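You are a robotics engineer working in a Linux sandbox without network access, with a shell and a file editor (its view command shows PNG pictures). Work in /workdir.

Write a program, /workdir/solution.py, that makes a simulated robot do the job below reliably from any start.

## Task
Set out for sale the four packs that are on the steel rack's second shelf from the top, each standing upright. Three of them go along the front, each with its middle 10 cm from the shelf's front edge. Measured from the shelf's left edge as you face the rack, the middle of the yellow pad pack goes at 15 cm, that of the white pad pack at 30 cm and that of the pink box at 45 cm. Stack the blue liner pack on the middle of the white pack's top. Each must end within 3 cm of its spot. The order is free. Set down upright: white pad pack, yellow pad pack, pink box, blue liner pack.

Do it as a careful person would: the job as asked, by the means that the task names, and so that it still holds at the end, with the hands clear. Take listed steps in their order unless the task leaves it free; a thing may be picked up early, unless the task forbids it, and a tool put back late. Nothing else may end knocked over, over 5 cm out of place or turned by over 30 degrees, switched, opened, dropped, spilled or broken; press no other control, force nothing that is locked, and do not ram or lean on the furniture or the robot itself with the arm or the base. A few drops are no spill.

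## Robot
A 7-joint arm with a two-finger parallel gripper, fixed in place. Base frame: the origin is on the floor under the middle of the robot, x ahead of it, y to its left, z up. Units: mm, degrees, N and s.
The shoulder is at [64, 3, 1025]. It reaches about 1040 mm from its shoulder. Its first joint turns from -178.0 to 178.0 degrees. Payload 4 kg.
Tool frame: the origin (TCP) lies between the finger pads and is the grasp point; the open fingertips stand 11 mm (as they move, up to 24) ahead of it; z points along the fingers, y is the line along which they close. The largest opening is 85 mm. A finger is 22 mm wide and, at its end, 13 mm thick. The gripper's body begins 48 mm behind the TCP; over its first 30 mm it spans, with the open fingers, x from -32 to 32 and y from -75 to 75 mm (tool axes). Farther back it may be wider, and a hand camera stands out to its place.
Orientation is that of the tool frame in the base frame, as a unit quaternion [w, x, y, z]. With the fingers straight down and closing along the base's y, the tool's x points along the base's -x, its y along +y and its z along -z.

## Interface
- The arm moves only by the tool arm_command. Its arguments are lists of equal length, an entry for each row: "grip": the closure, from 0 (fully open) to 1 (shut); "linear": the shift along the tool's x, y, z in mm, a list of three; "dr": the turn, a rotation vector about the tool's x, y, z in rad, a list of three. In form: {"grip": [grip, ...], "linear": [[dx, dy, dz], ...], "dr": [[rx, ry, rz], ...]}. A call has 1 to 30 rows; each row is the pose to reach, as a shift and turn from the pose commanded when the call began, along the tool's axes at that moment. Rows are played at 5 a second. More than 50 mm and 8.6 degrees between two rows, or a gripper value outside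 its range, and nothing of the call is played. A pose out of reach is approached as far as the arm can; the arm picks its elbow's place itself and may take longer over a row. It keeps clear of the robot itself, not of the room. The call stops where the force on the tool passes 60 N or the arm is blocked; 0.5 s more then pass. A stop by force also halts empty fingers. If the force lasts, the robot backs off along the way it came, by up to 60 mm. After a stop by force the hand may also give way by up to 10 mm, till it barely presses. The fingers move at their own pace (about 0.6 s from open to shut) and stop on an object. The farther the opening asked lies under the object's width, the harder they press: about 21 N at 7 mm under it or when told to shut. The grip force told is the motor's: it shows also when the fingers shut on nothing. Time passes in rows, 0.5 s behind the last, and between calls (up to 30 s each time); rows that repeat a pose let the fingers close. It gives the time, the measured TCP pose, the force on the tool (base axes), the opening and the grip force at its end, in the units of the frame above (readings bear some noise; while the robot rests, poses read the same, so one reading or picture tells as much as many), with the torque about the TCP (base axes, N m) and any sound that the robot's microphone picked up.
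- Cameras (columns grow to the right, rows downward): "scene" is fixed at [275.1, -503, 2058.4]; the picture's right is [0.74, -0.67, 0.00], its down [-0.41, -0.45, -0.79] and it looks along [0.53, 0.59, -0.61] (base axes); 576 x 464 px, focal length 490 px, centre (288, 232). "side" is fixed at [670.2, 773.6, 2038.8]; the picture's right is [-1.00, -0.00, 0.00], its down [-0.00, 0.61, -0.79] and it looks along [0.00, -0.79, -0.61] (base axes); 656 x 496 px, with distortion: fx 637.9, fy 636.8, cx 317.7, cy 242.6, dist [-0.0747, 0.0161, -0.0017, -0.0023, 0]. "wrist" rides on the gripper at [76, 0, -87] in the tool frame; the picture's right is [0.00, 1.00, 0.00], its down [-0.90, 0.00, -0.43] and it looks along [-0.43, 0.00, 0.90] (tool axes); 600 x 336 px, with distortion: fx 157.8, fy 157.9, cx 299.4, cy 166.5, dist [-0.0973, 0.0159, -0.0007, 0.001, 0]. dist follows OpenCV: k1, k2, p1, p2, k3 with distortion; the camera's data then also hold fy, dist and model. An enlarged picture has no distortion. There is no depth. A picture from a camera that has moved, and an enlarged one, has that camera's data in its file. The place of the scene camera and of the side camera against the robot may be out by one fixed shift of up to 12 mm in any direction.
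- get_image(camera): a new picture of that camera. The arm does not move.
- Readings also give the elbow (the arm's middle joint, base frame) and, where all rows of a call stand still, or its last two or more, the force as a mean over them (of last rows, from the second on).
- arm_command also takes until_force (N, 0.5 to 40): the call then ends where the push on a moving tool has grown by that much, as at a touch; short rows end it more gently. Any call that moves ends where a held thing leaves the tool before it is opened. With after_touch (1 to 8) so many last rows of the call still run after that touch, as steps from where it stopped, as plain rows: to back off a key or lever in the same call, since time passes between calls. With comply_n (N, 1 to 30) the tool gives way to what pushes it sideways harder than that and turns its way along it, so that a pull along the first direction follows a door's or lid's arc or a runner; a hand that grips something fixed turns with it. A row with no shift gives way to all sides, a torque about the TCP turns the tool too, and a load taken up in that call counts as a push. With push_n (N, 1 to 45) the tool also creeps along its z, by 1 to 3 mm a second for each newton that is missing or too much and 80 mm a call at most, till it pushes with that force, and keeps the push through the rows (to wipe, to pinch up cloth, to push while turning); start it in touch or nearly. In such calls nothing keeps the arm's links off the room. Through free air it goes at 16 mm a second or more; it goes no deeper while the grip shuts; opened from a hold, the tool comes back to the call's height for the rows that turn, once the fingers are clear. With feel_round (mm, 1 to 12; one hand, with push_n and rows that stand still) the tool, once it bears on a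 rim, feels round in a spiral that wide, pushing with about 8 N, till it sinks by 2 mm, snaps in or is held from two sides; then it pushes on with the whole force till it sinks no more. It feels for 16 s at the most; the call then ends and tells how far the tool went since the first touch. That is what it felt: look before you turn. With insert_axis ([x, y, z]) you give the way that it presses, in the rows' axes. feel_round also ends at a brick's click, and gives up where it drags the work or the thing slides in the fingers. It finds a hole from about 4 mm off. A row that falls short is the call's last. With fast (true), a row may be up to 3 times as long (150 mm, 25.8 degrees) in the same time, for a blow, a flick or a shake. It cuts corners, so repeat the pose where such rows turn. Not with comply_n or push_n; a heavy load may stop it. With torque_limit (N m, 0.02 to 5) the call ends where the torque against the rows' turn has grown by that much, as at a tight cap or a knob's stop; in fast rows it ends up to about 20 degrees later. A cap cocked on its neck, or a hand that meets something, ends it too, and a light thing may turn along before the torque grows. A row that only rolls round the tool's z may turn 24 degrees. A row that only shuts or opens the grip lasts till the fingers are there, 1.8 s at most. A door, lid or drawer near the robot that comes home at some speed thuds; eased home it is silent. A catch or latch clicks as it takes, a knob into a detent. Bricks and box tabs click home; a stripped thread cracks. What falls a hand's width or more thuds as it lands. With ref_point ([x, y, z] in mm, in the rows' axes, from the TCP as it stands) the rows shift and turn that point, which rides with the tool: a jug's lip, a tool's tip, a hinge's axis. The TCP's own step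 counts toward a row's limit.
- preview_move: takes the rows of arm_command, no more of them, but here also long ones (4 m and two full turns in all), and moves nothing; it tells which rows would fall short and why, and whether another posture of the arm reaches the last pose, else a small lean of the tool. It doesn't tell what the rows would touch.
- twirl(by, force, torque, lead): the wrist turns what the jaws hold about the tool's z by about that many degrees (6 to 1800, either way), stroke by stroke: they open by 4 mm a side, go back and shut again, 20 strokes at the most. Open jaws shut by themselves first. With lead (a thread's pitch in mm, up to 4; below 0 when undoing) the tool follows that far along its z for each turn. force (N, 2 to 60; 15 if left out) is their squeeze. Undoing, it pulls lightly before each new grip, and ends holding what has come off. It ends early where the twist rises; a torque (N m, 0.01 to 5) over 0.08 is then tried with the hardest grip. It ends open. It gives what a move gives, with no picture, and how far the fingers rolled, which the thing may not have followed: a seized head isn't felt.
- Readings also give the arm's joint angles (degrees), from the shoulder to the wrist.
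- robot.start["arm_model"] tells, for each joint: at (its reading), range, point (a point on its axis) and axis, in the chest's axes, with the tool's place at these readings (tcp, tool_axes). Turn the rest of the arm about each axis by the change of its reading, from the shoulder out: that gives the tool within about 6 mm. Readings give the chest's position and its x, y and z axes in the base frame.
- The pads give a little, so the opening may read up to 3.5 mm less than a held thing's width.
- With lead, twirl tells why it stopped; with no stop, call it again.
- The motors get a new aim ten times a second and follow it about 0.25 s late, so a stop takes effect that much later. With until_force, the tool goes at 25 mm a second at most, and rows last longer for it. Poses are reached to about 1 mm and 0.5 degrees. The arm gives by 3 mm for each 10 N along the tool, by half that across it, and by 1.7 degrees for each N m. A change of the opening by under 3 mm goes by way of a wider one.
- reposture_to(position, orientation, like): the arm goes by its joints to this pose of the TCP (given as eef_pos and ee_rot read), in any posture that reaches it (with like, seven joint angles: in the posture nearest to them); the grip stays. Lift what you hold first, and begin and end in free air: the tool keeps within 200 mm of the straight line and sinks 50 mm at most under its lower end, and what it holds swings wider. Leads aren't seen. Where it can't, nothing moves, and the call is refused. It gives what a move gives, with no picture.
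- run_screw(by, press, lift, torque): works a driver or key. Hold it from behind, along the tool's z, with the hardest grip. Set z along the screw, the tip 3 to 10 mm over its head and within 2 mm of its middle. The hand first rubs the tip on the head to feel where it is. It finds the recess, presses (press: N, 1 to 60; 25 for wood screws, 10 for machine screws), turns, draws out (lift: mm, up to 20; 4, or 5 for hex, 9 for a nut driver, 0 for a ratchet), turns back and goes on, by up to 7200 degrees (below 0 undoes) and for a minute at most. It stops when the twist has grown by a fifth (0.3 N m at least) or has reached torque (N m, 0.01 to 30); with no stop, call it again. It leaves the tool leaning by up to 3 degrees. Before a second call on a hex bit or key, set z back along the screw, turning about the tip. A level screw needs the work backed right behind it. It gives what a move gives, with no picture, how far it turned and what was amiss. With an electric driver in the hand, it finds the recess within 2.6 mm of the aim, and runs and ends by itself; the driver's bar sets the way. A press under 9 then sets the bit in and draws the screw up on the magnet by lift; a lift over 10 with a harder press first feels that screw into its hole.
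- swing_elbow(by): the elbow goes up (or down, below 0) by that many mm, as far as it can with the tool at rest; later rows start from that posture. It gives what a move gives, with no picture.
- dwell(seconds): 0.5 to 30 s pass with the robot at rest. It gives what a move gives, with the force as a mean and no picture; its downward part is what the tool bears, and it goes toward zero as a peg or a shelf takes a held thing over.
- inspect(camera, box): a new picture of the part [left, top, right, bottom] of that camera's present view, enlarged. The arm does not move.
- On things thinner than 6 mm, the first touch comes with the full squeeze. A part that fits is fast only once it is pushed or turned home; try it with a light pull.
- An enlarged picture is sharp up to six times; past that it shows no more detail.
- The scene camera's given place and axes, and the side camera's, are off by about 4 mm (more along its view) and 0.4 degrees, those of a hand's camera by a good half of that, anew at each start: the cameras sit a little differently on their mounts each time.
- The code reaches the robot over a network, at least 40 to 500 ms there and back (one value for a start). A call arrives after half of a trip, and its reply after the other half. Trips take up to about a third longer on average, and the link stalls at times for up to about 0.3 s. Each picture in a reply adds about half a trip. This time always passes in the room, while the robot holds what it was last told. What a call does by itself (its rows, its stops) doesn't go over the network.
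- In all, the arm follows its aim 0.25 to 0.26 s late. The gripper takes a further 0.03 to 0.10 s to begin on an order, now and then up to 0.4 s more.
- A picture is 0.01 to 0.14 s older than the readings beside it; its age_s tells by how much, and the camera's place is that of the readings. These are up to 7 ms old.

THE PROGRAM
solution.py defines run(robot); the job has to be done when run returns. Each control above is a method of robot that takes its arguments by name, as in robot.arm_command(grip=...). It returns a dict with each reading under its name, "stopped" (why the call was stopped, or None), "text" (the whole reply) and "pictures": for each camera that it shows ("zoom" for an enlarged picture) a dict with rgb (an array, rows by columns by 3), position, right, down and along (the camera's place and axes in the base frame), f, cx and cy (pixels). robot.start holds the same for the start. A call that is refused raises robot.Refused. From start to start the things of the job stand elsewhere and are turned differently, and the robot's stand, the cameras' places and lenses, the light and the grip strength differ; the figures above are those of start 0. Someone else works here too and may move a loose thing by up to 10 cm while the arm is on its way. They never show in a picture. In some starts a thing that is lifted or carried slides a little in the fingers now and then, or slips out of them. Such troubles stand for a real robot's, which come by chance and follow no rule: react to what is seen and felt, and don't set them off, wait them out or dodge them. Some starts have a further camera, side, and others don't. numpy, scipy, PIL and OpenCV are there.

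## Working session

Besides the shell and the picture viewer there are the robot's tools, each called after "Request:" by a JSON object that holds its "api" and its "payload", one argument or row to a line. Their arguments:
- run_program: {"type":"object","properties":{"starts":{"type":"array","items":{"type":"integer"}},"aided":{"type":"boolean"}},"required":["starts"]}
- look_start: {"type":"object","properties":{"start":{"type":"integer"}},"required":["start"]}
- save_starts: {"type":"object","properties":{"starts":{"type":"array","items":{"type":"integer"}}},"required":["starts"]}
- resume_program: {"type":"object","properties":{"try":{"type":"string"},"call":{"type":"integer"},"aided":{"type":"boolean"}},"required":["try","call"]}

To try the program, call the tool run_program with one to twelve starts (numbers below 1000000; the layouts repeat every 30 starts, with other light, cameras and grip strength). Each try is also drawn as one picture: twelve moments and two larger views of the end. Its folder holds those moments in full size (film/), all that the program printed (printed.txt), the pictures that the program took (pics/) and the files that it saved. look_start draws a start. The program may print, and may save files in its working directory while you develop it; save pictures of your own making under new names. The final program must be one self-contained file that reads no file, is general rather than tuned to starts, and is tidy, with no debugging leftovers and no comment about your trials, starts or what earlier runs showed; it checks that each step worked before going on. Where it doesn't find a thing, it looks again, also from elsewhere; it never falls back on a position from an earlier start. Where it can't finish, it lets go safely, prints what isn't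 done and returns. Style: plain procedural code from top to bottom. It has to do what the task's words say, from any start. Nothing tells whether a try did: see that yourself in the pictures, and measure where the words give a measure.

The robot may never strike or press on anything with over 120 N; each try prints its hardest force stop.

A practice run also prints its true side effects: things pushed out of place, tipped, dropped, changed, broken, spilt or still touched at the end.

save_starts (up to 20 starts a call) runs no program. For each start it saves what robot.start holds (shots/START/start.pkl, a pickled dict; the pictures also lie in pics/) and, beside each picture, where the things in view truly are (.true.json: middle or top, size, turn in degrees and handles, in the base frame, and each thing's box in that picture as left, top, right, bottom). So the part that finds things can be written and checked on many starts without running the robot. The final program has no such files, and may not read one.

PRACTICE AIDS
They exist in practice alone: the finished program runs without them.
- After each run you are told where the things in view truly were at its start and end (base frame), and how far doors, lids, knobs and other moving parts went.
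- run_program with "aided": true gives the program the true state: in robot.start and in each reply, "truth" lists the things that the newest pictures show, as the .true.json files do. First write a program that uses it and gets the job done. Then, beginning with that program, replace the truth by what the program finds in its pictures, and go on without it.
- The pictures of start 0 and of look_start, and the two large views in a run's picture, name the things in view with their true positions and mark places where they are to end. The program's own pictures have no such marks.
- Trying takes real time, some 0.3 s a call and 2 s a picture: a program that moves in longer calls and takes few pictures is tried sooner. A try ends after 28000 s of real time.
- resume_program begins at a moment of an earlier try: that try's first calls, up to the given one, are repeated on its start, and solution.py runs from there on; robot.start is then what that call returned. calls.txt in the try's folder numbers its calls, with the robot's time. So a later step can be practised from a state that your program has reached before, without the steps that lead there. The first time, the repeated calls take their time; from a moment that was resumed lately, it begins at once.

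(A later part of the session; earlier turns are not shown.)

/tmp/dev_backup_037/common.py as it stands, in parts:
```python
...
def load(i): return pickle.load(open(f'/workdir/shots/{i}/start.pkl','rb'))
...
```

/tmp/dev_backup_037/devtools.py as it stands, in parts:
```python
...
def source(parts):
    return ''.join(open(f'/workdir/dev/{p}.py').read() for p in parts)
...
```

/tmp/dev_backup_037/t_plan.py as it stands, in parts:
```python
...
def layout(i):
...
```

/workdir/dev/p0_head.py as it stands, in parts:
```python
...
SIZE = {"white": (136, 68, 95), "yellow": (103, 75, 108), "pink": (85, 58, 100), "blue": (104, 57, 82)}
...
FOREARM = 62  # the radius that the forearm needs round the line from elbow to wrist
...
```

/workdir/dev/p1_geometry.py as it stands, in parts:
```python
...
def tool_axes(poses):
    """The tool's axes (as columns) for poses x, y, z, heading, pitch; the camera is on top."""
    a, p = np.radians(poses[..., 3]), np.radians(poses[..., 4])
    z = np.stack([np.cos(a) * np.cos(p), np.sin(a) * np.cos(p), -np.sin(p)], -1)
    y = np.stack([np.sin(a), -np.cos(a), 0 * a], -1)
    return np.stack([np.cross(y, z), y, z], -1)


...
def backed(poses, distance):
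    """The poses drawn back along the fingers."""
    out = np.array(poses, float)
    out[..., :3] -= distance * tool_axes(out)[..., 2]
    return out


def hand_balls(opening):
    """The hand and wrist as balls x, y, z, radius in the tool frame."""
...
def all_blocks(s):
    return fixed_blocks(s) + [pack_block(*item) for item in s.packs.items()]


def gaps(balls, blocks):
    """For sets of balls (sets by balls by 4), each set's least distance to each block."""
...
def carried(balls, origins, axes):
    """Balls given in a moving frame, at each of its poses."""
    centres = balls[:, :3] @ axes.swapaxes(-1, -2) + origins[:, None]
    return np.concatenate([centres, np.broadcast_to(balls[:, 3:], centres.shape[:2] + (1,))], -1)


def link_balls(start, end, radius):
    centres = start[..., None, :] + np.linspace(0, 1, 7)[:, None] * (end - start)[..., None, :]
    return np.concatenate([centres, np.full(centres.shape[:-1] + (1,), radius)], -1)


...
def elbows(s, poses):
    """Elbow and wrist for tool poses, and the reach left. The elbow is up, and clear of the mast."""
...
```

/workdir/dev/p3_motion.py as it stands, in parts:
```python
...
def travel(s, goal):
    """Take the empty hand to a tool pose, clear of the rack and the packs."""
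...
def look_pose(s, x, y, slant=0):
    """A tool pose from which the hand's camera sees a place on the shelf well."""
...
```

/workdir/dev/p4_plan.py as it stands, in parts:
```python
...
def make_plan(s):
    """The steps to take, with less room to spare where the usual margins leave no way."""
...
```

Request:
{"api": "run_program", "payload": {
  "starts": [60,61,62,63,64,65,66,67,68,69,70,71]
}}

```text
start 60: the program ran to its end; ended at 416 s after 139 calls; force stops 0; side effects: none; picture: runs/038_start60/film.png
truly, at the start (base frame, mm): white pad pack middle [751.0, 280.0, 1424.0], turned 0.0 degrees; third shelf's left panel top [858.0, 45.0, 1377.0], turned -90.0 degrees; yellow pad pack middle [703.0, -68.0, 1431.0], turned 0.0 degrees; pink tampon box middle [675.0, -170.0, 1427.0], turned 51.0 degrees; blue liner pack middle [869.0, -120.0, 1418.0], turned -20.0 degrees; upper tea carton flap middle [721.0, -133.0, 929.0], turned to 41.9 degrees (shut 0.0, open 140.0)
truly, at the end (base frame, mm): white pad pack middle [703.0, 100.0, 1423.0]; third shelf's left panel top [858.0, 45.0, 1377.0], turned -90.0 degrees; yellow pad pack middle [700.0, 253.0, 1430.0]; pink tampon box middle [704.0, -49.0, 1427.0]; blue liner pack middle [702.0, 101.0, 1509.0]
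truly, parts that move: upper tea carton flap turns from 0 (shut) to 140 (open) degrees: 41.9 at the start, 41.9 to 41.9 on the way, 41.9 at the end
All four packs are set out.

start 61: the program ran to its end; ended at 364 s after 119 calls; force stops 0; side effects: none; picture: runs/038_start61/film.png
truly, at the start (base frame, mm): white pad pack middle [749.0, 325.0, 1424.0], turned 0.0 degrees; third shelf's left panel top [858.0, 45.0, 1377.0], turned -90.0 degrees; yellow pad pack middle [690.0, -42.0, 1431.0], turned 0.0 degrees; pink tampon box middle [692.0, -192.0, 1427.0], turned -7.0 degrees; blue liner pack middle [850.0, -112.0, 1418.0], turned -4.0 degrees; upper tea carton flap middle [721.0, -133.0, 929.0], turned to 41.9 degrees (shut 0.0, open 140.0)
truly, at the end (base frame, mm): white pad pack middle [703.0, 98.0, 1423.0]; third shelf's left panel top [858.0, 45.0, 1377.0], turned -90.0 degrees; yellow pad pack middle [703.0, 249.0, 1430.0]; pink tampon box middle [703.0, -51.0, 1427.0]; blue liner pack middle [699.0, 98.0, 1507.0]
truly, parts that move: upper tea carton flap turns from 0 (shut) to 140 (open) degrees: 41.9 at the start, 41.9 to 41.9 on the way, 41.9 at the end
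All four packs are set out.

start 62: the program ran to its end; ended at 535 s after 180 calls; force stops 0; side effects: none; picture: runs/038_start62/film.png
truly, at the start (base frame, mm): white pad pack middle [517.0, 182.0, 1424.0], turned 45.0 degrees; third shelf's left panel top [717.0, 144.0, 1377.0], turned -45.0 degrees; yellow pad pack middle [648.0, -45.0, 1431.0], turned 45.0 degrees; pink tampon box middle [782.0, -181.0, 1427.0], turned 69.0 degrees; blue liner pack middle [856.0, -16.0, 1418.0], turned -2.0 degrees; black night pad pack middle [648.0, 194.0, 933.0], turned -29.0 degrees; bagged cloth pack middle [651.0, 215.0, 912.0], turned -16.0 degrees; black night pad pack middle [726.0, 143.0, 938.0], turned -36.0 degrees; blue tissue multipack middle [648.0, 207.0, 861.0], turned -43.0 degrees; upper tea carton flap middle [746.0, -80.0, 929.0], turned to 41.9 degrees (shut 0.0, open 140.0)
truly, at the end (base frame, mm): white pad pack middle [566.0, 74.0, 1424.0]; third shelf's left panel top [717.0, 144.0, 1377.0], turned -45.0 degrees; yellow pad pack middle [460.0, 181.0, 1430.0]; pink tampon box middle [673.0, -31.0, 1427.0]; blue liner pack middle [569.0, 73.0, 1509.0]
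truly, parts that move: upper tea carton flap turns from 0 (shut) to 140 (open) degrees: 41.9 at the start, 41.9 to 41.9 on the way, 41.9 at the end
All four packs are set out.

start 63: the program ran to its end; ended at 342 s after 115 calls; force stops 0; side effects: none; picture: runs/038_start63/film.png
truly, at the start (base frame, mm): white pad pack middle [772.0, 171.0, 1424.0], turned 0.0 degrees; third shelf's left panel top [858.0, -55.0, 1377.0], turned -90.0 degrees; yellow pad pack middle [725.0, -140.0, 1431.0], turned 0.0 degrees; pink tampon box middle [714.0, -281.0, 1427.0], turned 13.0 degrees; blue liner pack middle [875.0, -220.0, 1418.0], turned -20.0 degrees
truly, at the end (base frame, mm): white pad pack middle [707.0, 3.0, 1424.0]; third shelf's left panel top [858.0, -55.0, 1377.0], turned -90.0 degrees; yellow pad pack middle [702.0, 153.0, 1430.0]; pink tampon box middle [697.0, -151.0, 1427.0]; blue liner pack middle [704.0, -4.0, 1510.0]
All four packs are set out.

start 64: the program ran to its end; ended at 335 s after 119 calls; force stops 0; side effects: none; picture: runs/038_start64/film.png
truly, at the start (base frame, mm): white pad pack middle [722.0, 85.0, 1424.0], turned 0.0 degrees; third shelf's left panel top [858.0, -55.0, 1377.0], turned -90.0 degrees; yellow pad pack middle [734.0, -129.0, 1431.0], turned 0.0 degrees; pink tampon box middle [707.0, -308.0, 1427.0], turned -160.0 degrees; blue liner pack middle [839.0, -226.0, 1418.0], turned 7.0 degrees; upper tea carton flap middle [721.0, -233.0, 929.0], turned to 41.9 degrees (shut 0.0, open 140.0)
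truly, at the end (base frame, mm): white pad pack middle [703.0, 5.0, 1424.0]; third shelf's left panel top [858.0, -55.0, 1377.0], turned -90.0 degrees; yellow pad pack middle [705.0, 155.0, 1430.0]; pink tampon box middle [702.0, -147.0, 1427.0]; blue liner pack middle [700.0, 3.0, 1510.0]
truly, parts that move: upper tea carton flap turns from 0 (shut) to 140 (open) degrees: 41.9 at the start, 41.9 to 41.9 on the way, 41.9 at the end
All four packs are set out.

start 65: the program ran to its end; ended at 877 s after 148 calls; force stops 0; side effects: none; picture: runs/038_start65/film.png
truly, at the start (base frame, mm): white pad pack middle [559.0, 140.0, 1424.0], turned 0.0 degrees; third shelf's left panel top [658.0, -5.0, 1377.0], turned -90.0 degrees; yellow pad pack middle [498.0, -91.0, 1431.0], turned 0.0 degrees; pink tampon box middle [513.0, -295.0, 1427.0], turned 166.0 degrees; blue liner pack middle [634.0, -186.0, 1418.0], turned 64.0 degrees; black night pad pack middle [645.0, 79.0, 933.0], turned -74.0 degrees; bagged cloth pack middle [662.0, 92.0, 912.0], turned -61.0 degrees; black night pad pack middle [664.0, -12.0, 938.0], turned -81.0 degrees; blue tissue multipack middle [654.0, 88.0, 861.0], turned -88.0 degrees; upper tea carton flap middle [521.0, -183.0, 929.0], turned to 41.9 degrees (shut 0.0, open 140.0); barley tea drink box middle [591.0, -129.0, 882.0], turned -90.0 degrees; black night pad pack middle [695.0, -55.0, 941.0], turned -95.0 degrees
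truly, at the end (base frame, mm): white pad pack middle [559.0, 140.0, 1424.0], turned 0.0 degrees; third shelf's left panel top [658.0, -5.0, 1377.0], turned -90.0 degrees; yellow pad pack middle [692.0, 52.0, 1430.0]; pink tampon box middle [504.0, -371.0, 1427.0]; blue liner pack middle [696.0, -113.0, 1417.0]
truly, parts that move: upper tea carton flap turns from 0 (shut) to 140 (open) degrees: 41.9 at the start, 41.9 to 41.9 on the way, 41.9 at the end
Trying again, as there is no clear way for the hand.
Trying again, as there is no clear way for the hand.
Trying again, as there is no clear way for the hand.
Trying again, as there is no clear way for the hand.
Trying again, as there is no clear way for the hand.
Trying again, as there is no clear way for the hand.
Trying again, as there is no clear way for the hand.
Trying again, as there is no clear way for the hand.
Trying again, as there is no clear way for the hand.
Trying again, as there is no clear way for the hand.
Trying again, as there is no clear way for the hand.
Trying again, as there is no clear way for the hand.
Trying again, as there is no clear way for the hand.
Trying again, as there is no clear way for the hand.
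Trying again, as there is no clear way for the hand.
Trying again, as there is no clear way for the hand.
Trying again, as there is no clear way for the hand.
Trying again, as there is no clear way for the hand.
Trying again, as there is no clear way for the hand.
Trying again, as there is no clear way for the hand.
Trying again, as there is no clear way for the hand.
Trying again, as there is no clear way for the hand.
Trying again, as there is no clear way for the hand.
Trying again, as there is no clear way for the hand.
Trying again, as there is no clear way for the hand.
Trying again, as there is no clear way for the hand.
Not on its spot: white, yellow, pink, blue

start 66: the program ran to its end; ended at 1016 s after 121 calls; force stops 0; side effects: none; picture: runs/038_start66/film.png
truly, at the start (base frame, mm): white pad pack middle [733.0, 244.0, 1424.0], turned 0.0 degrees; third shelf's left panel top [858.0, 45.0, 1377.0], turned -90.0 degrees; yellow pad pack middle [708.0, -36.0, 1431.0], turned 0.0 degrees; pink tampon box middle [684.0, -178.0, 1427.0], turned -28.0 degrees; blue liner pack middle [840.0, -109.0, 1418.0], turned -101.0 degrees; upper tea carton flap middle [721.0, -133.0, 929.0], turned to 41.9 degrees (shut 0.0, open 140.0)
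truly, at the end (base frame, mm): white pad pack middle [733.0, 244.0, 1424.0], turned 0.0 degrees; third shelf's left panel top [858.0, 45.0, 1377.0], turned -90.0 degrees; yellow pad pack middle [708.0, -36.0, 1431.0], turned 0.0 degrees; pink tampon box middle [702.0, -317.0, 1427.0]; blue liner pack middle [840.0, -109.0, 1418.0], turned -101.0 degrees
truly, parts that move: upper tea carton flap turns from 0 (shut) to 140 (open) degrees: 41.9 at the start, 41.9 to 41.9 on the way, 41.9 at the end
Trying again, as there is no clear way for the hand.
Trying again, as there is no clear way for the hand.
Trying again, as there is no clear way for the hand.
Trying again, as there is no clear way for the hand.
Trying again, as there is no clear way for the hand.
Trying again, as there is no clear way for the hand.
Trying again, as there is no clear way for the hand.
Trying again, as there is no clear way for the hand.
Trying again, as there is no clear way for the hand.
Trying again, as there is no clear way for the hand.
Trying again, as there is no clear way for the hand.
Trying again, as there is no clear way for the hand.
Trying again, as there is no clear way for the hand.
Trying again, as there is no clear way for the hand.
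Trying again, as there is no clear way for the hand.
Trying again, as there is no clear way for the hand.
Trying again, as there is no clear way for the hand.
Trying again, as there is no clear way for the hand.
Trying again, as there is no clear way for the hand.
Trying again, as there is no clear way for the hand.
Trying again, as there is no clear way for the hand.
Trying again, as there is no clear way for the hand.
Trying again, as there is no clear way for the hand.
Trying again, as there is no clear way for the hand.
Trying again, as there is no clear way for the hand.
Trying again, as there is no clear way for the hand.
Trying again, as there is no clear way for the hand.
Trying again, as there is no clear way for the hand.
Trying again, as there is no clear way for the hand.
Not on its spot: white, yellow, pink, blue

start 67: the program ran to its end; ended at 391 s after 136 calls; force stops 0; side effects: none; picture: runs/038_start67/film.png
truly, at the start (base frame, mm): white pad pack middle [511.0, 167.0, 1424.0], turned 0.0 degrees; third shelf's left panel top [658.0, -55.0, 1377.0], turned -90.0 degrees; yellow pad pack middle [485.0, -151.0, 1431.0], turned 0.0 degrees; pink tampon box middle [485.0, -316.0, 1427.0], turned 84.0 degrees; blue liner pack middle [654.0, -241.0, 1418.0], turned -161.0 degrees; black night pad pack middle [645.0, 29.0, 933.0], turned -74.0 degrees; bagged cloth pack middle [662.0, 42.0, 912.0], turned -61.0 degrees; black night pad pack middle [664.0, -62.0, 938.0], turned -81.0 degrees; blue tissue multipack middle [654.0, 38.0, 861.0], turned -88.0 degrees; upper tea carton flap middle [521.0, -233.0, 929.0], turned to 41.9 degrees (shut 0.0, open 140.0)
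truly, at the end (base frame, mm): white pad pack middle [504.0, -3.0, 1423.0]; third shelf's left panel top [658.0, -55.0, 1377.0], turned -90.0 degrees; yellow pad pack middle [499.0, 149.0, 1430.0]; pink tampon box middle [501.0, -154.0, 1427.0]; blue liner pack middle [503.0, -3.0, 1507.0]
truly, parts that move: upper tea carton flap turns from 0 (shut) to 140 (open) degrees: 41.9 at the start, 41.9 to 41.9 on the way, 41.9 at the end
Trying again, as there is no clear way for the hand.
All four packs are set out.

start 68: the program ran to its end; ended at 398 s after 128 calls; force stops 0; side effects: none; picture: runs/038_start68/film.png
truly, at the start (base frame, mm): white pad pack middle [745.0, -168.0, 1424.0], turned -45.0 degrees; third shelf's left panel top [639.0, -434.0, 1377.0], turned -135.0 degrees; yellow pad pack middle [470.0, -375.0, 1431.0], turned -45.0 degrees; pink tampon box middle [349.0, -554.0, 1427.0], turned -78.0 degrees; blue liner pack middle [498.0, -597.0, 1418.0], turned 166.0 degrees
truly, at the end (base frame, mm): white pad pack middle [567.0, -285.0, 1423.0]; third shelf's left panel top [639.0, -434.0, 1377.0], turned -135.0 degrees; yellow pad pack middle [676.0, -177.0, 1430.0]; pink tampon box middle [462.0, -393.0, 1427.0]; blue liner pack middle [566.0, -285.0, 1509.0]
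All four packs are set out.

start 69: the program ran to its end; ended at 363 s after 122 calls; force stops 0; side effects: none; picture: runs/038_start69/film.png
truly, at the start (base frame, mm): white pad pack middle [571.0, -248.0, 1424.0], turned -45.0 degrees; third shelf's left panel top [497.0, -505.0, 1377.0], turned -135.0 degrees; yellow pad pack middle [309.0, -432.0, 1431.0], turned -45.0 degrees; pink tampon box middle [249.0, -532.0, 1427.0], turned -59.0 degrees; blue liner pack middle [367.0, -627.0, 1418.0], turned 132.0 degrees
truly, at the end (base frame, mm): white pad pack middle [426.0, -356.0, 1423.0]; third shelf's left panel top [497.0, -505.0, 1377.0], turned -135.0 degrees; yellow pad pack middle [537.0, -248.0, 1430.0]; pink tampon box middle [318.0, -463.0, 1427.0]; blue liner pack middle [425.0, -356.0, 1509.0]
All four packs are set out.

start 70: the program ran to its end; ended at 338 s after 108 calls; force stops 0; side effects: none; picture: runs/038_start70/film.png
truly, at the start (base frame, mm): white pad pack middle [507.0, 9.0, 1424.0], turned 0.0 degrees; third shelf's left panel top [658.0, -155.0, 1377.0], turned -90.0 degrees; yellow pad pack middle [509.0, -230.0, 1431.0], turned 0.0 degrees; pink tampon box middle [523.0, -438.0, 1427.0], turned 127.0 degrees; blue liner pack middle [660.0, -345.0, 1418.0], turned -18.0 degrees; black night pad pack middle [645.0, -71.0, 933.0], turned -74.0 degrees; upper tea carton flap middle [521.0, -333.0, 929.0], turned to 41.9 degrees (shut 0.0, open 140.0); black night pad pack middle [664.0, -162.0, 938.0], turned -81.0 degrees; bagged cloth pack middle [662.0, -58.0, 912.0], turned -61.0 degrees; black night pad pack middle [695.0, -205.0, 941.0], turned -95.0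 degrees; blue tissue multipack middle [654.0, -62.0, 861.0], turned -88.0 degrees; barley tea drink box middle [591.0, -334.0, 882.0], turned -90.0 degrees; lower tea carton flap middle [521.0, -333.0, 821.0], turned to 86.0 degrees (shut 0.0, open 86.0); barley tea drink box middle [591.0, -389.0, 882.0], turned -90.0 degrees
truly, at the end (base frame, mm): white pad pack middle [504.0, -97.0, 1424.0]; third shelf's left panel top [658.0, -155.0, 1377.0], turned -90.0 degrees; yellow pad pack middle [505.0, 52.0, 1430.0]; pink tampon box middle [503.0, -247.0, 1427.0]; blue liner pack middle [505.0, -99.0, 1509.0]
truly, parts that move: upper tea carton flap turns from 0 (shut) to 140 (open) degrees: 41.9 at the start, 41.9 to 41.9 on the way, 41.9 at the end; lower tea carton flap turns from 0 (shut) to 86 (open) degrees: 86 at the start, 86 to 86 on the way, 86 at the end
All four packs are set out.

start 71: the program ran to its end; ended at 362 s after 113 calls; force stops 0; side effects: none; picture: runs/038_start71/film.png
truly, at the start (base frame, mm): white pad pack middle [747.0, 319.0, 1424.0], turned 0.0 degrees; third shelf's left panel top [858.0, 45.0, 1377.0], turned -90.0 degrees; yellow pad pack middle [689.0, -65.0, 1431.0], turned 0.0 degrees; pink tampon box middle [721.0, -176.0, 1427.0], turned -42.0 degrees; blue liner pack middle [871.0, -111.0, 1418.0], turned 175.0 degrees; upper tea carton flap middle [721.0, -133.0, 929.0], turned to 41.9 degrees (shut 0.0, open 140.0)
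truly, at the end (base frame, mm): white pad pack middle [704.0, 104.0, 1423.0]; third shelf's left panel top [858.0, 45.0, 1377.0], turned -90.0 degrees; yellow pad pack middle [701.0, 254.0, 1430.0]; pink tampon box middle [703.0, -47.0, 1427.0]; blue liner pack middle [703.0, 102.0, 1510.0]
truly, parts that move: upper tea carton flap turns from 0 (shut) to 140 (open) degrees: 41.9 at the start, 41.9 to 41.9 on the way, 41.9 at the end
All four packs are set out.
```

```bash
cd /workdir/dev; cat t_travel.py; cut -c1-200 /tmp/plan_new2.txt | grep -c . ; grep FAIL /tmp/plan_new2.txt | cut -c1-330
```

```text
import sys; sys.path.insert(0,'/workdir/dev')
from devtools import *
from common import load,truth
exec(source(['p0_head','p1_geometry','p3_motion']))
np.set_printoptions(precision=0,suppress=True,linewidth=190)
i=3; st=load(i); tr=truth(i); rack=get_rack(dict(truth=tr)); P={k:v[:4].copy() for k,v in true_packs(tr,rack).items()}
P['white']=np.array([290,-297,0,3.])
s=SimpleNamespace(rack=rack,arm=read_arm(st),packs=P,random=np.random.default_rng(0))
blocks = fixed_blocks(s) + [pack_block(*item) for item in s.packs.items()]
a=np.array([182,-298,72,0,15.]); b=look_pose(s,103,-581,13); print(b)

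def move(s,way): print(way)
def tool_pose(s): return a
for k in range(6):
    t0=time.time()
    try: travel(s,b)
    except Trouble as e: print(e)
    print(time.time()-t0)
49
100 231s n=150 448MB FAIL [-540. -400. -352.]{'w': ([ 142., -134.,    0.,    0.]), 'y': ([ 135., -446.,    0.,    0.]), 'p': ([ 130., -598.,    0.,   90.]), 'b': ([ 362., -566.,    0.,  -24.])} w:c[290,-300,0](70) y(70) p:p[128,-639,121](127) w(69) p(71)
102 99s n=52 448MB FAIL [-308.    8. -352.]{'w': ([ 137., -175.,    0.,    0.]), 'y': ([  74., -448.,    0.,    0.]), 'p': ([ 143., -589.,    0.,   -4.]), 'b': ([ 315., -552.,    0.,   23.])} w:c[290,-300,0](67) y(72) p(90) w(66)
106 150s n=148 448MB FAIL [-540. -400. -352.]{'w': ([ 169., -223.,    0.,    0.]), 'y': ([  81., -448.,    0.,    0.]), 'p': ([ 143., -632.,    0.,  -31.]), 'b': ([ 321., -504.,    0.,  -94.])} w:c[290,-300,0](68) y(70) w(69) p(66)
```

View /workdir/runs/038_start66/film.png

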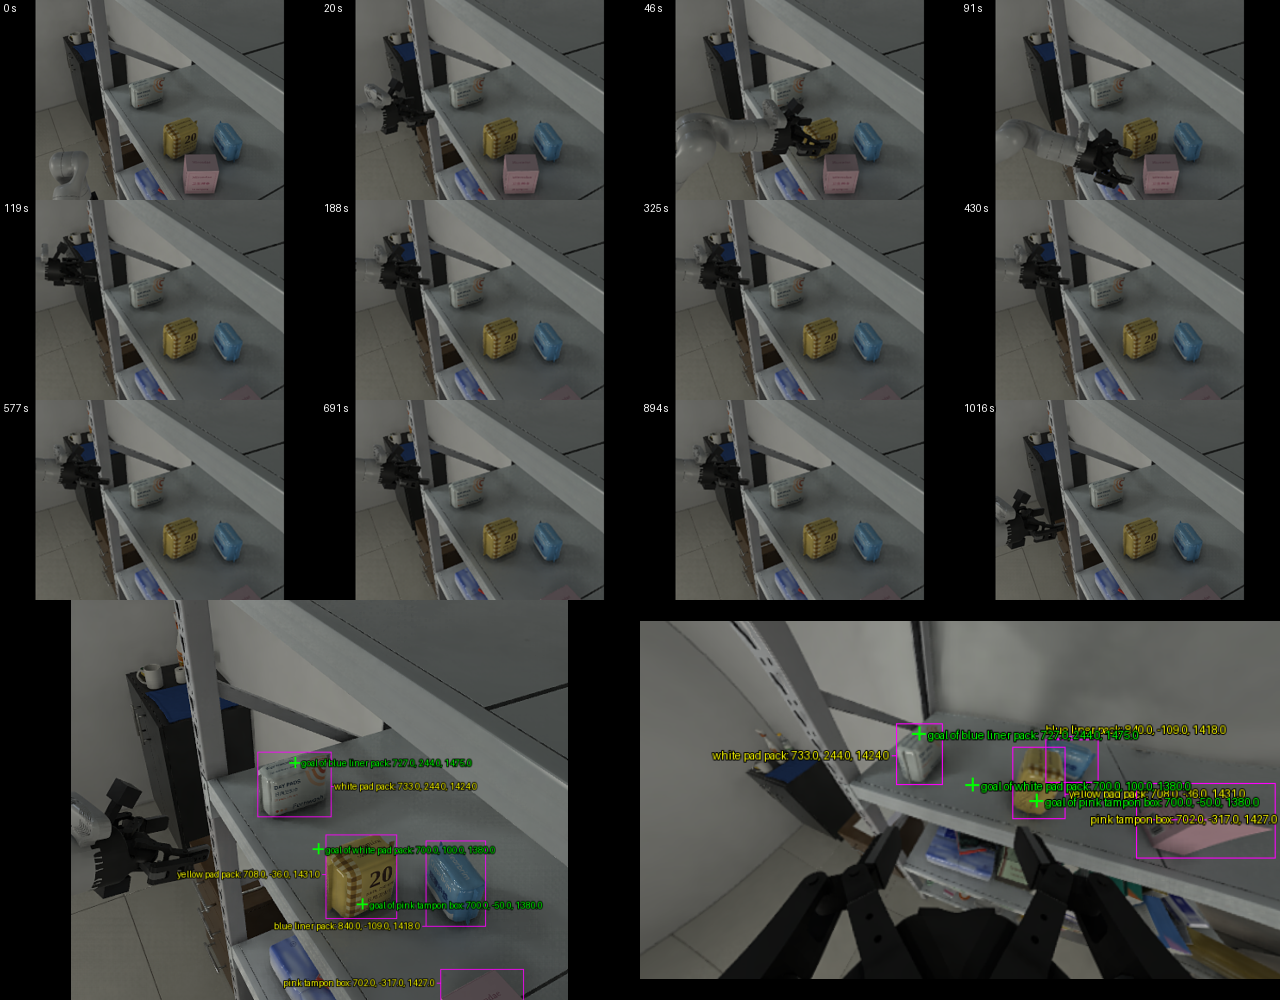

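```bash
cd /workdir/dev; pkill -f t_plan.py; cat > t_walk.py <<'E'
"""Walk whole plans offline: every hover / stand-off path search, with noise."""
import sys,os; sys.path.insert(0,'/workdir/dev')
from devtools import *
import t_plan
exec(source(['p0_head','p1_geometry','p3_motion','p4_plan']))
np.set_printoptions(precision=0,suppress=True,linewidth=190)
def move(s,way,**o): s.here=np.atleast_2d(way)[-1]; s.len+=len(np.atleast_2d(way))
def tool_pose(s): return s.here
def parts(s,p):
    e,w,r=elbows(s,p[None]); B=all_blocks(s)
    return 'hand',gaps(carried(hand_balls(85),p[None,:3],tool_axes(p[None])),B)[0],'fore',gaps(link_balls(e,w,FOREARM),B)[0],'reach',r
def go(s,p,tag,out):
    s.len=0; t=time.time()
    try: travel(s,p)
    except Trouble:
        out.append(f'\n   FAIL {tag} {s.here}->{p}\n      {parts(s,s.here)}\n      {parts(s,p)}\n'.replace('array','')); s.here=p
    if time.time()-t>3: out.append(f'[{tag} {time.time()-t:.0f}s]')
for i in [int(a) for a in sys.argv[1:]]:
    s=t_plan.layout(i); f=f'/tmp/plans/{i}.pkl'; os.makedirs('/tmp/plans',exist_ok=True)
    if not os.path.exists(f): pickle.dump(make_plan(s),open(f,'wb'))
    plan=pickle.load(open(f,'rb')); out=[]; s.random=np.random.default_rng(0); s.grip=0
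    s.here=look_pose(s,70,-250)
    for n in SIZE: go(s,look_pose(s,*s.packs[n][:2]-[30,0]),'look '+n,out)
    for step in plan:
        go(s,look_pose(s,*s.packs[step.name][:2]-[30,0]),'hover '+step.name,out)
        go(s,step.way[0] if step.kind=='carry' else backed(step.way[0],45),step.kind+' '+step.name,out)
        s.packs=dict(step.after); s.here=step.way[-1]
        if step.kind=='push':
            s.here=backed(s.here,15); s.grip=1; go(s,look_pose(s,*s.packs[step.name][:2]-[30,0]),'off '+step.name,out); s.grip=0
    for n in SIZE: go(s,look_pose(s,*s.packs[n][:2]-[30,0]),'final '+n,out)
    go(s,look_pose(s,20,-300),'away',out)
    print(i,len(plan),' '.join(out),flush=True)
E
export OMP_NUM_THREADS=1; (timeout 570 python t_walk.py 5 7 0 1 2 3 4 8 9 > /tmp/w1.txt 2>&1 &); timeout 570 python t_walk.py 6 10 11 12 13 14 15 16 17 18 19 > /tmp/w2.txt 2>&1; cat /tmp/w1.txt /tmp/w2.txt
```

```text
5 7 
   FAIL carry white [  -7. -319.  175.   40.   22.]->[  50. -210.   94.    0.   30.]
      ('hand', ([162., 149., 273., 281., 484., 311., 220., 144.,  82., 348., 252.]), 'fore', ([298., 215., 489., 511., 685., 135., 116., 394., 270., 361., 413.]), 'reach', ([41.]))
      ('hand', ([ 81., 212., 133., 150., 457., 176.,  84.,  28., 124., 466., 276.]), 'fore', ([263., 234., 239., 265., 676., 106.,  24., 277., 286., 475., 485.]), 'reach', ([52.]))
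 
   FAIL hover white [  12. -182.   93.   20.   22.]->[  93. -330.  175.   10.   22.]
      ('hand', ([ 80., 227., 127., 159., 479., 135.,  47., 181.,  30., 485., 305.]), 'fore', ([270., 291., 317., 337., 716.,  98.,  23., 427., 279., 498., 461.]), 'reach', ([101.]))
      ('hand', ([150., 141., 260., 264., 406., 261., 158., 144., 102., 349., 176.]), 'fore', ([276., 186., 361., 387., 648.,  98.,  60., 396., 301., 424., 398.]), 'reach', ([68.]))
 
   FAIL hover pink [  12. -300.  172.    0.   22.]->[ -39. -650.  235.  -50.   22.]
      ('hand', ([159., 150., 224., 231., 495., 161.,  50.,  73.,  91., 392.,  32.]), 'fore', ([324., 257., 343., 374., 733., 103.,  24., 300., 332., 500., 277.]), 'reach', ([58.]))
      ('hand', ([222., 107., 427., 467., 511., 294., 188., 279., 386., 187., 249.]), 'fore', ([286., 183., 421., 455., 682., 129.,  83., 288., 361., 427., 274.]), 'reach', ([12.]))

7 6 
   FAIL hover pink [  16. -150.  113.    0.   40.]->[ -75. -507.  175.  -40.   22.]
      ('hand', ([100., 182.,  73.,  95., 491., 202.,  96., 204.,  28., 354., 372.]), 'fore', ([270., 199., 203., 251., 680.,  98.,  16., 440., 269., 409., 508.]), 'reach', ([14.]))
      ('hand', ([167., 181., 377., 407., 552., 185.,  82., 302., 274., 153., 258.]), 'fore', ([349., 273., 373., 404., 753.,  92.,  48., 488., 354., 413., 517.]), 'reach', ([50.]))

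0 6 
1 7 
   FAIL look yellow [ -54. -105.  175.   10.   22.]->[-110. -442.  175.    0.   22.]
      ('hand', ([168., 176.,  71.,  93., 553., 282., 179., 144., 265., 403., 416.]), 'fore', ([379., 311., 306., 343., 795.,  82.,  42., 396., 424., 517., 601.]), 'reach', ([11.]))
      ('hand', ([194., 213., 391., 404., 617., 263., 160., 344., 153., 181., 309.]), 'fore', ([430., 366., 530., 558., 855., 101.,  66., 552., 409., 441., 570.]), 'reach', ([69.]))
 [look yellow 4s] [hover white 3s]
2 7 
3 6 
4 6 
8 6 
9 6 
   FAIL look white [ -68. -226.  175.  -10.   22.]->[-45. -97. 175. -10.  22.]
      ('hand', ([171., 184., 167., 184., 567., 216., 109., 132., 170., 278., 365.]), 'fore', ([358., 323., 327., 364., 808., 101.,  37., 386., 363., 441., 564.]), 'reach', ([19.]))
      ('hand', ([165., 171.,  50.,  70., 544., 301., 206., 120., 270., 385., 444.]), 'fore', ([345., 302., 266., 306., 786.,  95.,  42., 361., 391., 482., 597.]), 'reach', ([24.]))
 [look white 5s] 
   FAIL final yellow [ -70. -300.  235.    0.   22.]->[ -68. -126.  210.  -10.   22.]
      ('hand', ([232., 143., 244., 266., 577., 223., 116., 164., 180., 188., 124.]), 'fore', ([377., 308., 402., 450., 815.,  91.,  52., 378., 418., 412., 372.]), 'reach', ([24.]))
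      ('hand', ([205., 158.,  86., 107., 567., 282., 180., 178., 146., 292., 155.]), 'fore', ([350., 310., 294., 342., 808., 100.,  40., 366., 369., 437., 378.]), 'reach', ([10.]))
 [final yellow 4s] 
   FAIL final pink [ -68. -126.  210.  -10.   22.]->[ -90. -392.  235.  -20.   22.]
      ('hand', ([205., 158.,  86., 107., 567., 282., 180., 178., 146., 292., 155.]), 'fore', ([350., 310., 294., 342., 808., 100.,  40., 366., 369., 437., 378.]), 'reach', ([10.]))
      ('hand', ([233., 156., 321., 337., 581., 221., 113., 166., 235., 191., 126.]), 'fore', ([378., 311., 400., 448., 817.,  89.,  48., 380., 418., 414., 374.]), 'reach', ([15.]))

6 7 
   FAIL look yellow [ -43. -156.  175.    0.   22.]->[ -92. -436.  175.    0.   22.]
      ('hand', ([167., 170., 105., 120., 550., 287., 185., 121., 225., 342., 370.]), 'fore', ([373., 304., 300., 338., 788.,  88.,  48., 372., 430., 501., 604.]), 'reach', ([10.]))
      ('hand', ([184., 200., 379., 392., 599., 273., 170., 257., 153., 163., 309.]), 'fore', ([416., 349., 514., 542., 837., 102.,  65., 481., 409., 416., 571.]), 'reach', ([65.]))
 [look yellow 6s] [hover white 4s] 
   FAIL carry white [ -43. -156.  175.    0.   22.]->[  18. -156.   76.    0.   15.]
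      ('hand', ([167., 170., 105., 120., 550., 287., 185., 121., 225., 486., 370.]), 'fore', ([373., 304., 300., 338., 788.,  88.,  48., 372., 430., 601., 604.]), 'reach', ([10.]))
      ('hand', ([ 64., 253.,  80., 131., 490., 308., 227.,  31., 184., 464., 313.]), 'fore', ([260., 345., 257., 283., 739.,  71.,  24., 279., 360., 570., 531.]), 'reach', ([109.]))
 [carry white 4s]
10 5 
11 6 
   FAIL look yellow [-59. -81. 150.   0.  22.]->[-111. -465.  175.    0.   22.]
      ('hand', ([148., 200.,  53.,  85., 566., 293., 195., 133., 311., 425., 447.]), 'fore', ([371., 330., 290., 323., 804.,  87.,  53., 388., 464., 570., 649.]), 'reach', ([7.]))
      ('hand', ([194., 214., 413., 426., 618., 274., 173., 357., 153., 193., 328.]), 'fore', ([431., 367., 548., 576., 856., 108.,  78., 561., 409., 455., 589.]), 'reach', ([67.]))
 [look yellow 5s]
12 8 
   FAIL hover white [   7. -150.   75.    0.    8.]->[-100. -480.  175.    0.   22.]
      ('hand', ([ 63., 269.,  78., 136., 502., 292., 211., 230.,  31., 386., 396.]), 'fore', ([260., 385., 271., 303., 758.,  89.,  37., 385., 279., 533., 595.]), 'reach', ([123.]))
      ('hand', ([188., 206., 423., 436., 607., 291., 191., 145., 290., 207., 318.]), 'fore', ([422., 356., 553., 580., 845., 116.,  84., 399., 499., 460., 580.]), 'reach', ([63.]))
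 [hover white 11s]
13 7 
   FAIL carry white [ -13. -272.  175.   40.   22.]->[  39. -163.   85.    0.   22.]
      ('hand', ([162., 151., 227., 237., 490., 281., 179., 144., 117., 256., 289.]), 'fore', ([308., 220., 449., 474., 691.,  91.,  39., 395., 303., 327., 417.]), 'reach', ([52.]))
      ('hand', ([ 72., 231.,  86., 119., 468., 287., 202.,  30., 172., 358., 363.]), 'fore', ([257., 289., 232., 256., 706.,  34.,  20., 278., 354., 470., 532.]), 'reach', ([54.]))
 [carry white 7s] 
   FAIL hover white [   6. -150.   93.    0.   22.]->[  90. -300.  175.    0.   22.]
      ('hand', ([ 80., 228.,  77., 117., 501., 268., 183., 211.,  30., 472., 389.]), 'fore', ([288., 308., 253., 278., 739.,  47.,  18., 465., 279., 509., 548.]), 'reach', ([49.]))
      ('hand', ([150., 141., 223., 227., 417., 308., 210., 145.,  86., 325., 239.]), 'fore', ([269., 191., 295., 326., 655., 105.,  57., 399., 270., 422., 443.]), 'reach', ([13.]))
 
   FAIL hover blue [  -8. -300.   85.    0.   22.]->[  38. -573.  175.    0.   22.]
      ('hand', ([ 72., 239., 226., 250., 515., 191., 108.,  30.,  76., 329., 271.]), 'fore', ([295., 324., 356., 377., 753.,  96.,  20., 278., 312., 448., 495.]), 'reach', ([75.]))
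      ('hand', ([160., 142., 496., 500., 469., 316., 215., 193., 326.,  93., 167.]), 'fore', ([319., 233., 562., 583., 707., 124.,  86., 362., 466., 318., 418.]), 'reach', ([55.]))
 
   FAIL hover pink [  12. -300.  172.    0.   22.]->[ -97. -690.  235.  -10.   22.]
      ('hand', ([159., 150., 224., 231., 495., 237., 135.,  73.,  95., 335.,  32.]), 'fore', ([321., 257., 343., 374., 733., 104.,  30., 300., 329., 439., 277.]), 'reach', ([38.]))
      ('hand', ([238., 165., 619., 631., 596., 303., 208., 354., 480., 193., 339.]), 'fore', ([411., 331., 681., 700., 838., 141., 109., 489., 586., 439., 491.]), 'reach', ([10.]))

14 6 
   FAIL push white [  30. -180.  175.   50.   22.]->[ 13. -76.  62.  30.  30.]
      ('hand', ([152., 141., 137., 144., 442., 305., 205., 144., 157., 276., 296.]), 'fore', ([252., 160., 366., 390., 613., 104.,  51., 396., 227., 273., 381.]), 'reach', ([43.]))
      ('hand', ([ 49., 246.,  23.,  90., 471., 229., 140.,  59., 245., 402., 381.]), 'fore', ([247., 258., 239., 262., 677.,  96.,  26., 305., 299., 371., 475.]), 'reach', ([88.]))
 [push white 5s] 
   FAIL off white [ 75. -95.  48.  30.  30.]->[  57. -185.  175.   50.   22.]
      ('hand', ([ 34., 236.,  43., 100., 409., 280., 196.,  38., 209., 360., 333.]), 'fore', ([194., 232., 214., 233., 616.,  68.,  20., 277., 243., 349., 414.]), 'reach', ([89.]))
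      ('hand', ([150., 141., 142., 146., 415., 331., 232., 140., 147., 256., 278.]), 'fore', ([232., 142., 361., 384., 585., 124.,  67., 389., 207., 252., 357.]), 'reach', ([33.]))
 [off white 4s] 
   FAIL hover white [  12. -182.   93.   20.   22.]->[ 100. -358.  175.   20.   22.]
      ('hand', ([ 80., 227., 127., 159., 479., 176.,  93., 181.,  30., 308., 309.]), 'fore', ([270., 291., 317., 337., 716., 102.,  19., 427., 279., 369., 477.]), 'reach', ([99.]))
      ('hand', ([150., 141., 297., 301., 391., 309., 207., 144., 127., 141., 156.]), 'fore', ([264., 170., 424., 446., 627., 112.,  65., 395., 334., 258., 386.]), 'reach', ([49.]))
 
   FAIL hover pink [  17. -315.  182.   10.   30.]->[-102. -605.  235.    0.   22.]
      ('hand', ([168., 129., 245., 253., 481., 240., 131.,  79., 108., 209.,  33.]), 'fore', ([314., 210., 374., 414., 705.,  91.,  24., 302., 358., 362., 277.]), 'reach', ([20.]))
      ('hand', ([243., 169., 544., 559., 609., 291., 205., 291., 407., 199., 270.]), 'fore', ([400., 339., 640., 664., 847., 137., 115., 461., 552., 434., 469.]), 'reach', ([9.]))

15 5 
   FAIL carry white [ -24. -313.  175.   30.   22.]->[  50. -228.   94.    0.   30.]
      ('hand', ([162., 157., 264., 273., 508., 224., 118., 145., 108., 223., 287.]), 'fore', ([336., 254., 468., 494., 731.,  88.,  44., 394., 322., 363., 483.]), 'reach', ([74.]))
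      ('hand', ([ 81., 212., 151., 166., 457., 233., 138.,  28., 124., 268., 282.]), 'fore', ([265., 234., 251., 277., 676., 102.,  29., 277., 300., 395., 488.]), 'reach', ([53.]))
 [carry white 5s] 
   FAIL hover white [  12. -182.   93.   20.   22.]->[ 100. -358.  175.   20.   22.]
      ('hand', ([ 80., 227., 127., 159., 479., 176.,  93., 181.,  30., 309., 332.]), 'fore', ([270., 291., 317., 337., 716., 102.,  19., 427., 279., 399., 493.]), 'reach', ([99.]))
      ('hand', ([150., 141., 297., 301., 391., 309., 207., 144., 127., 139., 175.]), 'fore', ([264., 170., 424., 446., 627., 112.,  65., 395., 334., 282., 391.]), 'reach', ([49.]))

16 6 
17 5 
18 7 
   FAIL carry white [  -4. -255.  175.   40.   22.]->[  53. -146.   94.    0.   30.]
      ('hand', ([162., 148., 209., 218., 481., 368., 283., 144., 205., 280., 302.]), 'fore', ([286., 213., 421., 440., 682., 178., 154., 382., 448., 331., 428.]), 'reach', ([22.]))
      ('hand', ([ 81., 212.,  69.,  93., 454., 191.,  93.,  28., 187., 382., 370.]), 'fore', ([267., 232., 195., 225., 673.,  99.,  33., 277., 430., 500., 545.]), 'reach', ([74.]))
 [carry white 7s]
19 6 
   FAIL look yellow [-59. -94. 175.  10.  22.]->[-126. -451.  175.    0.   22.]
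      ('hand', ([169., 178.,  67.,  92., 558., 281., 178., 120., 277., 438., 405.]), 'fore', ([381., 315., 306., 343., 799.,  83.,  44., 370., 421., 553., 583.]), 'reach', ([9.]))
      ('hand', ([203., 225., 405., 419., 633., 256., 153., 347., 153., 220., 296.]), 'fore', ([443., 381., 547., 576., 871., 102.,  68., 547., 409., 480., 558.]), 'reach', ([72.]))
 [look yellow 6s]
```

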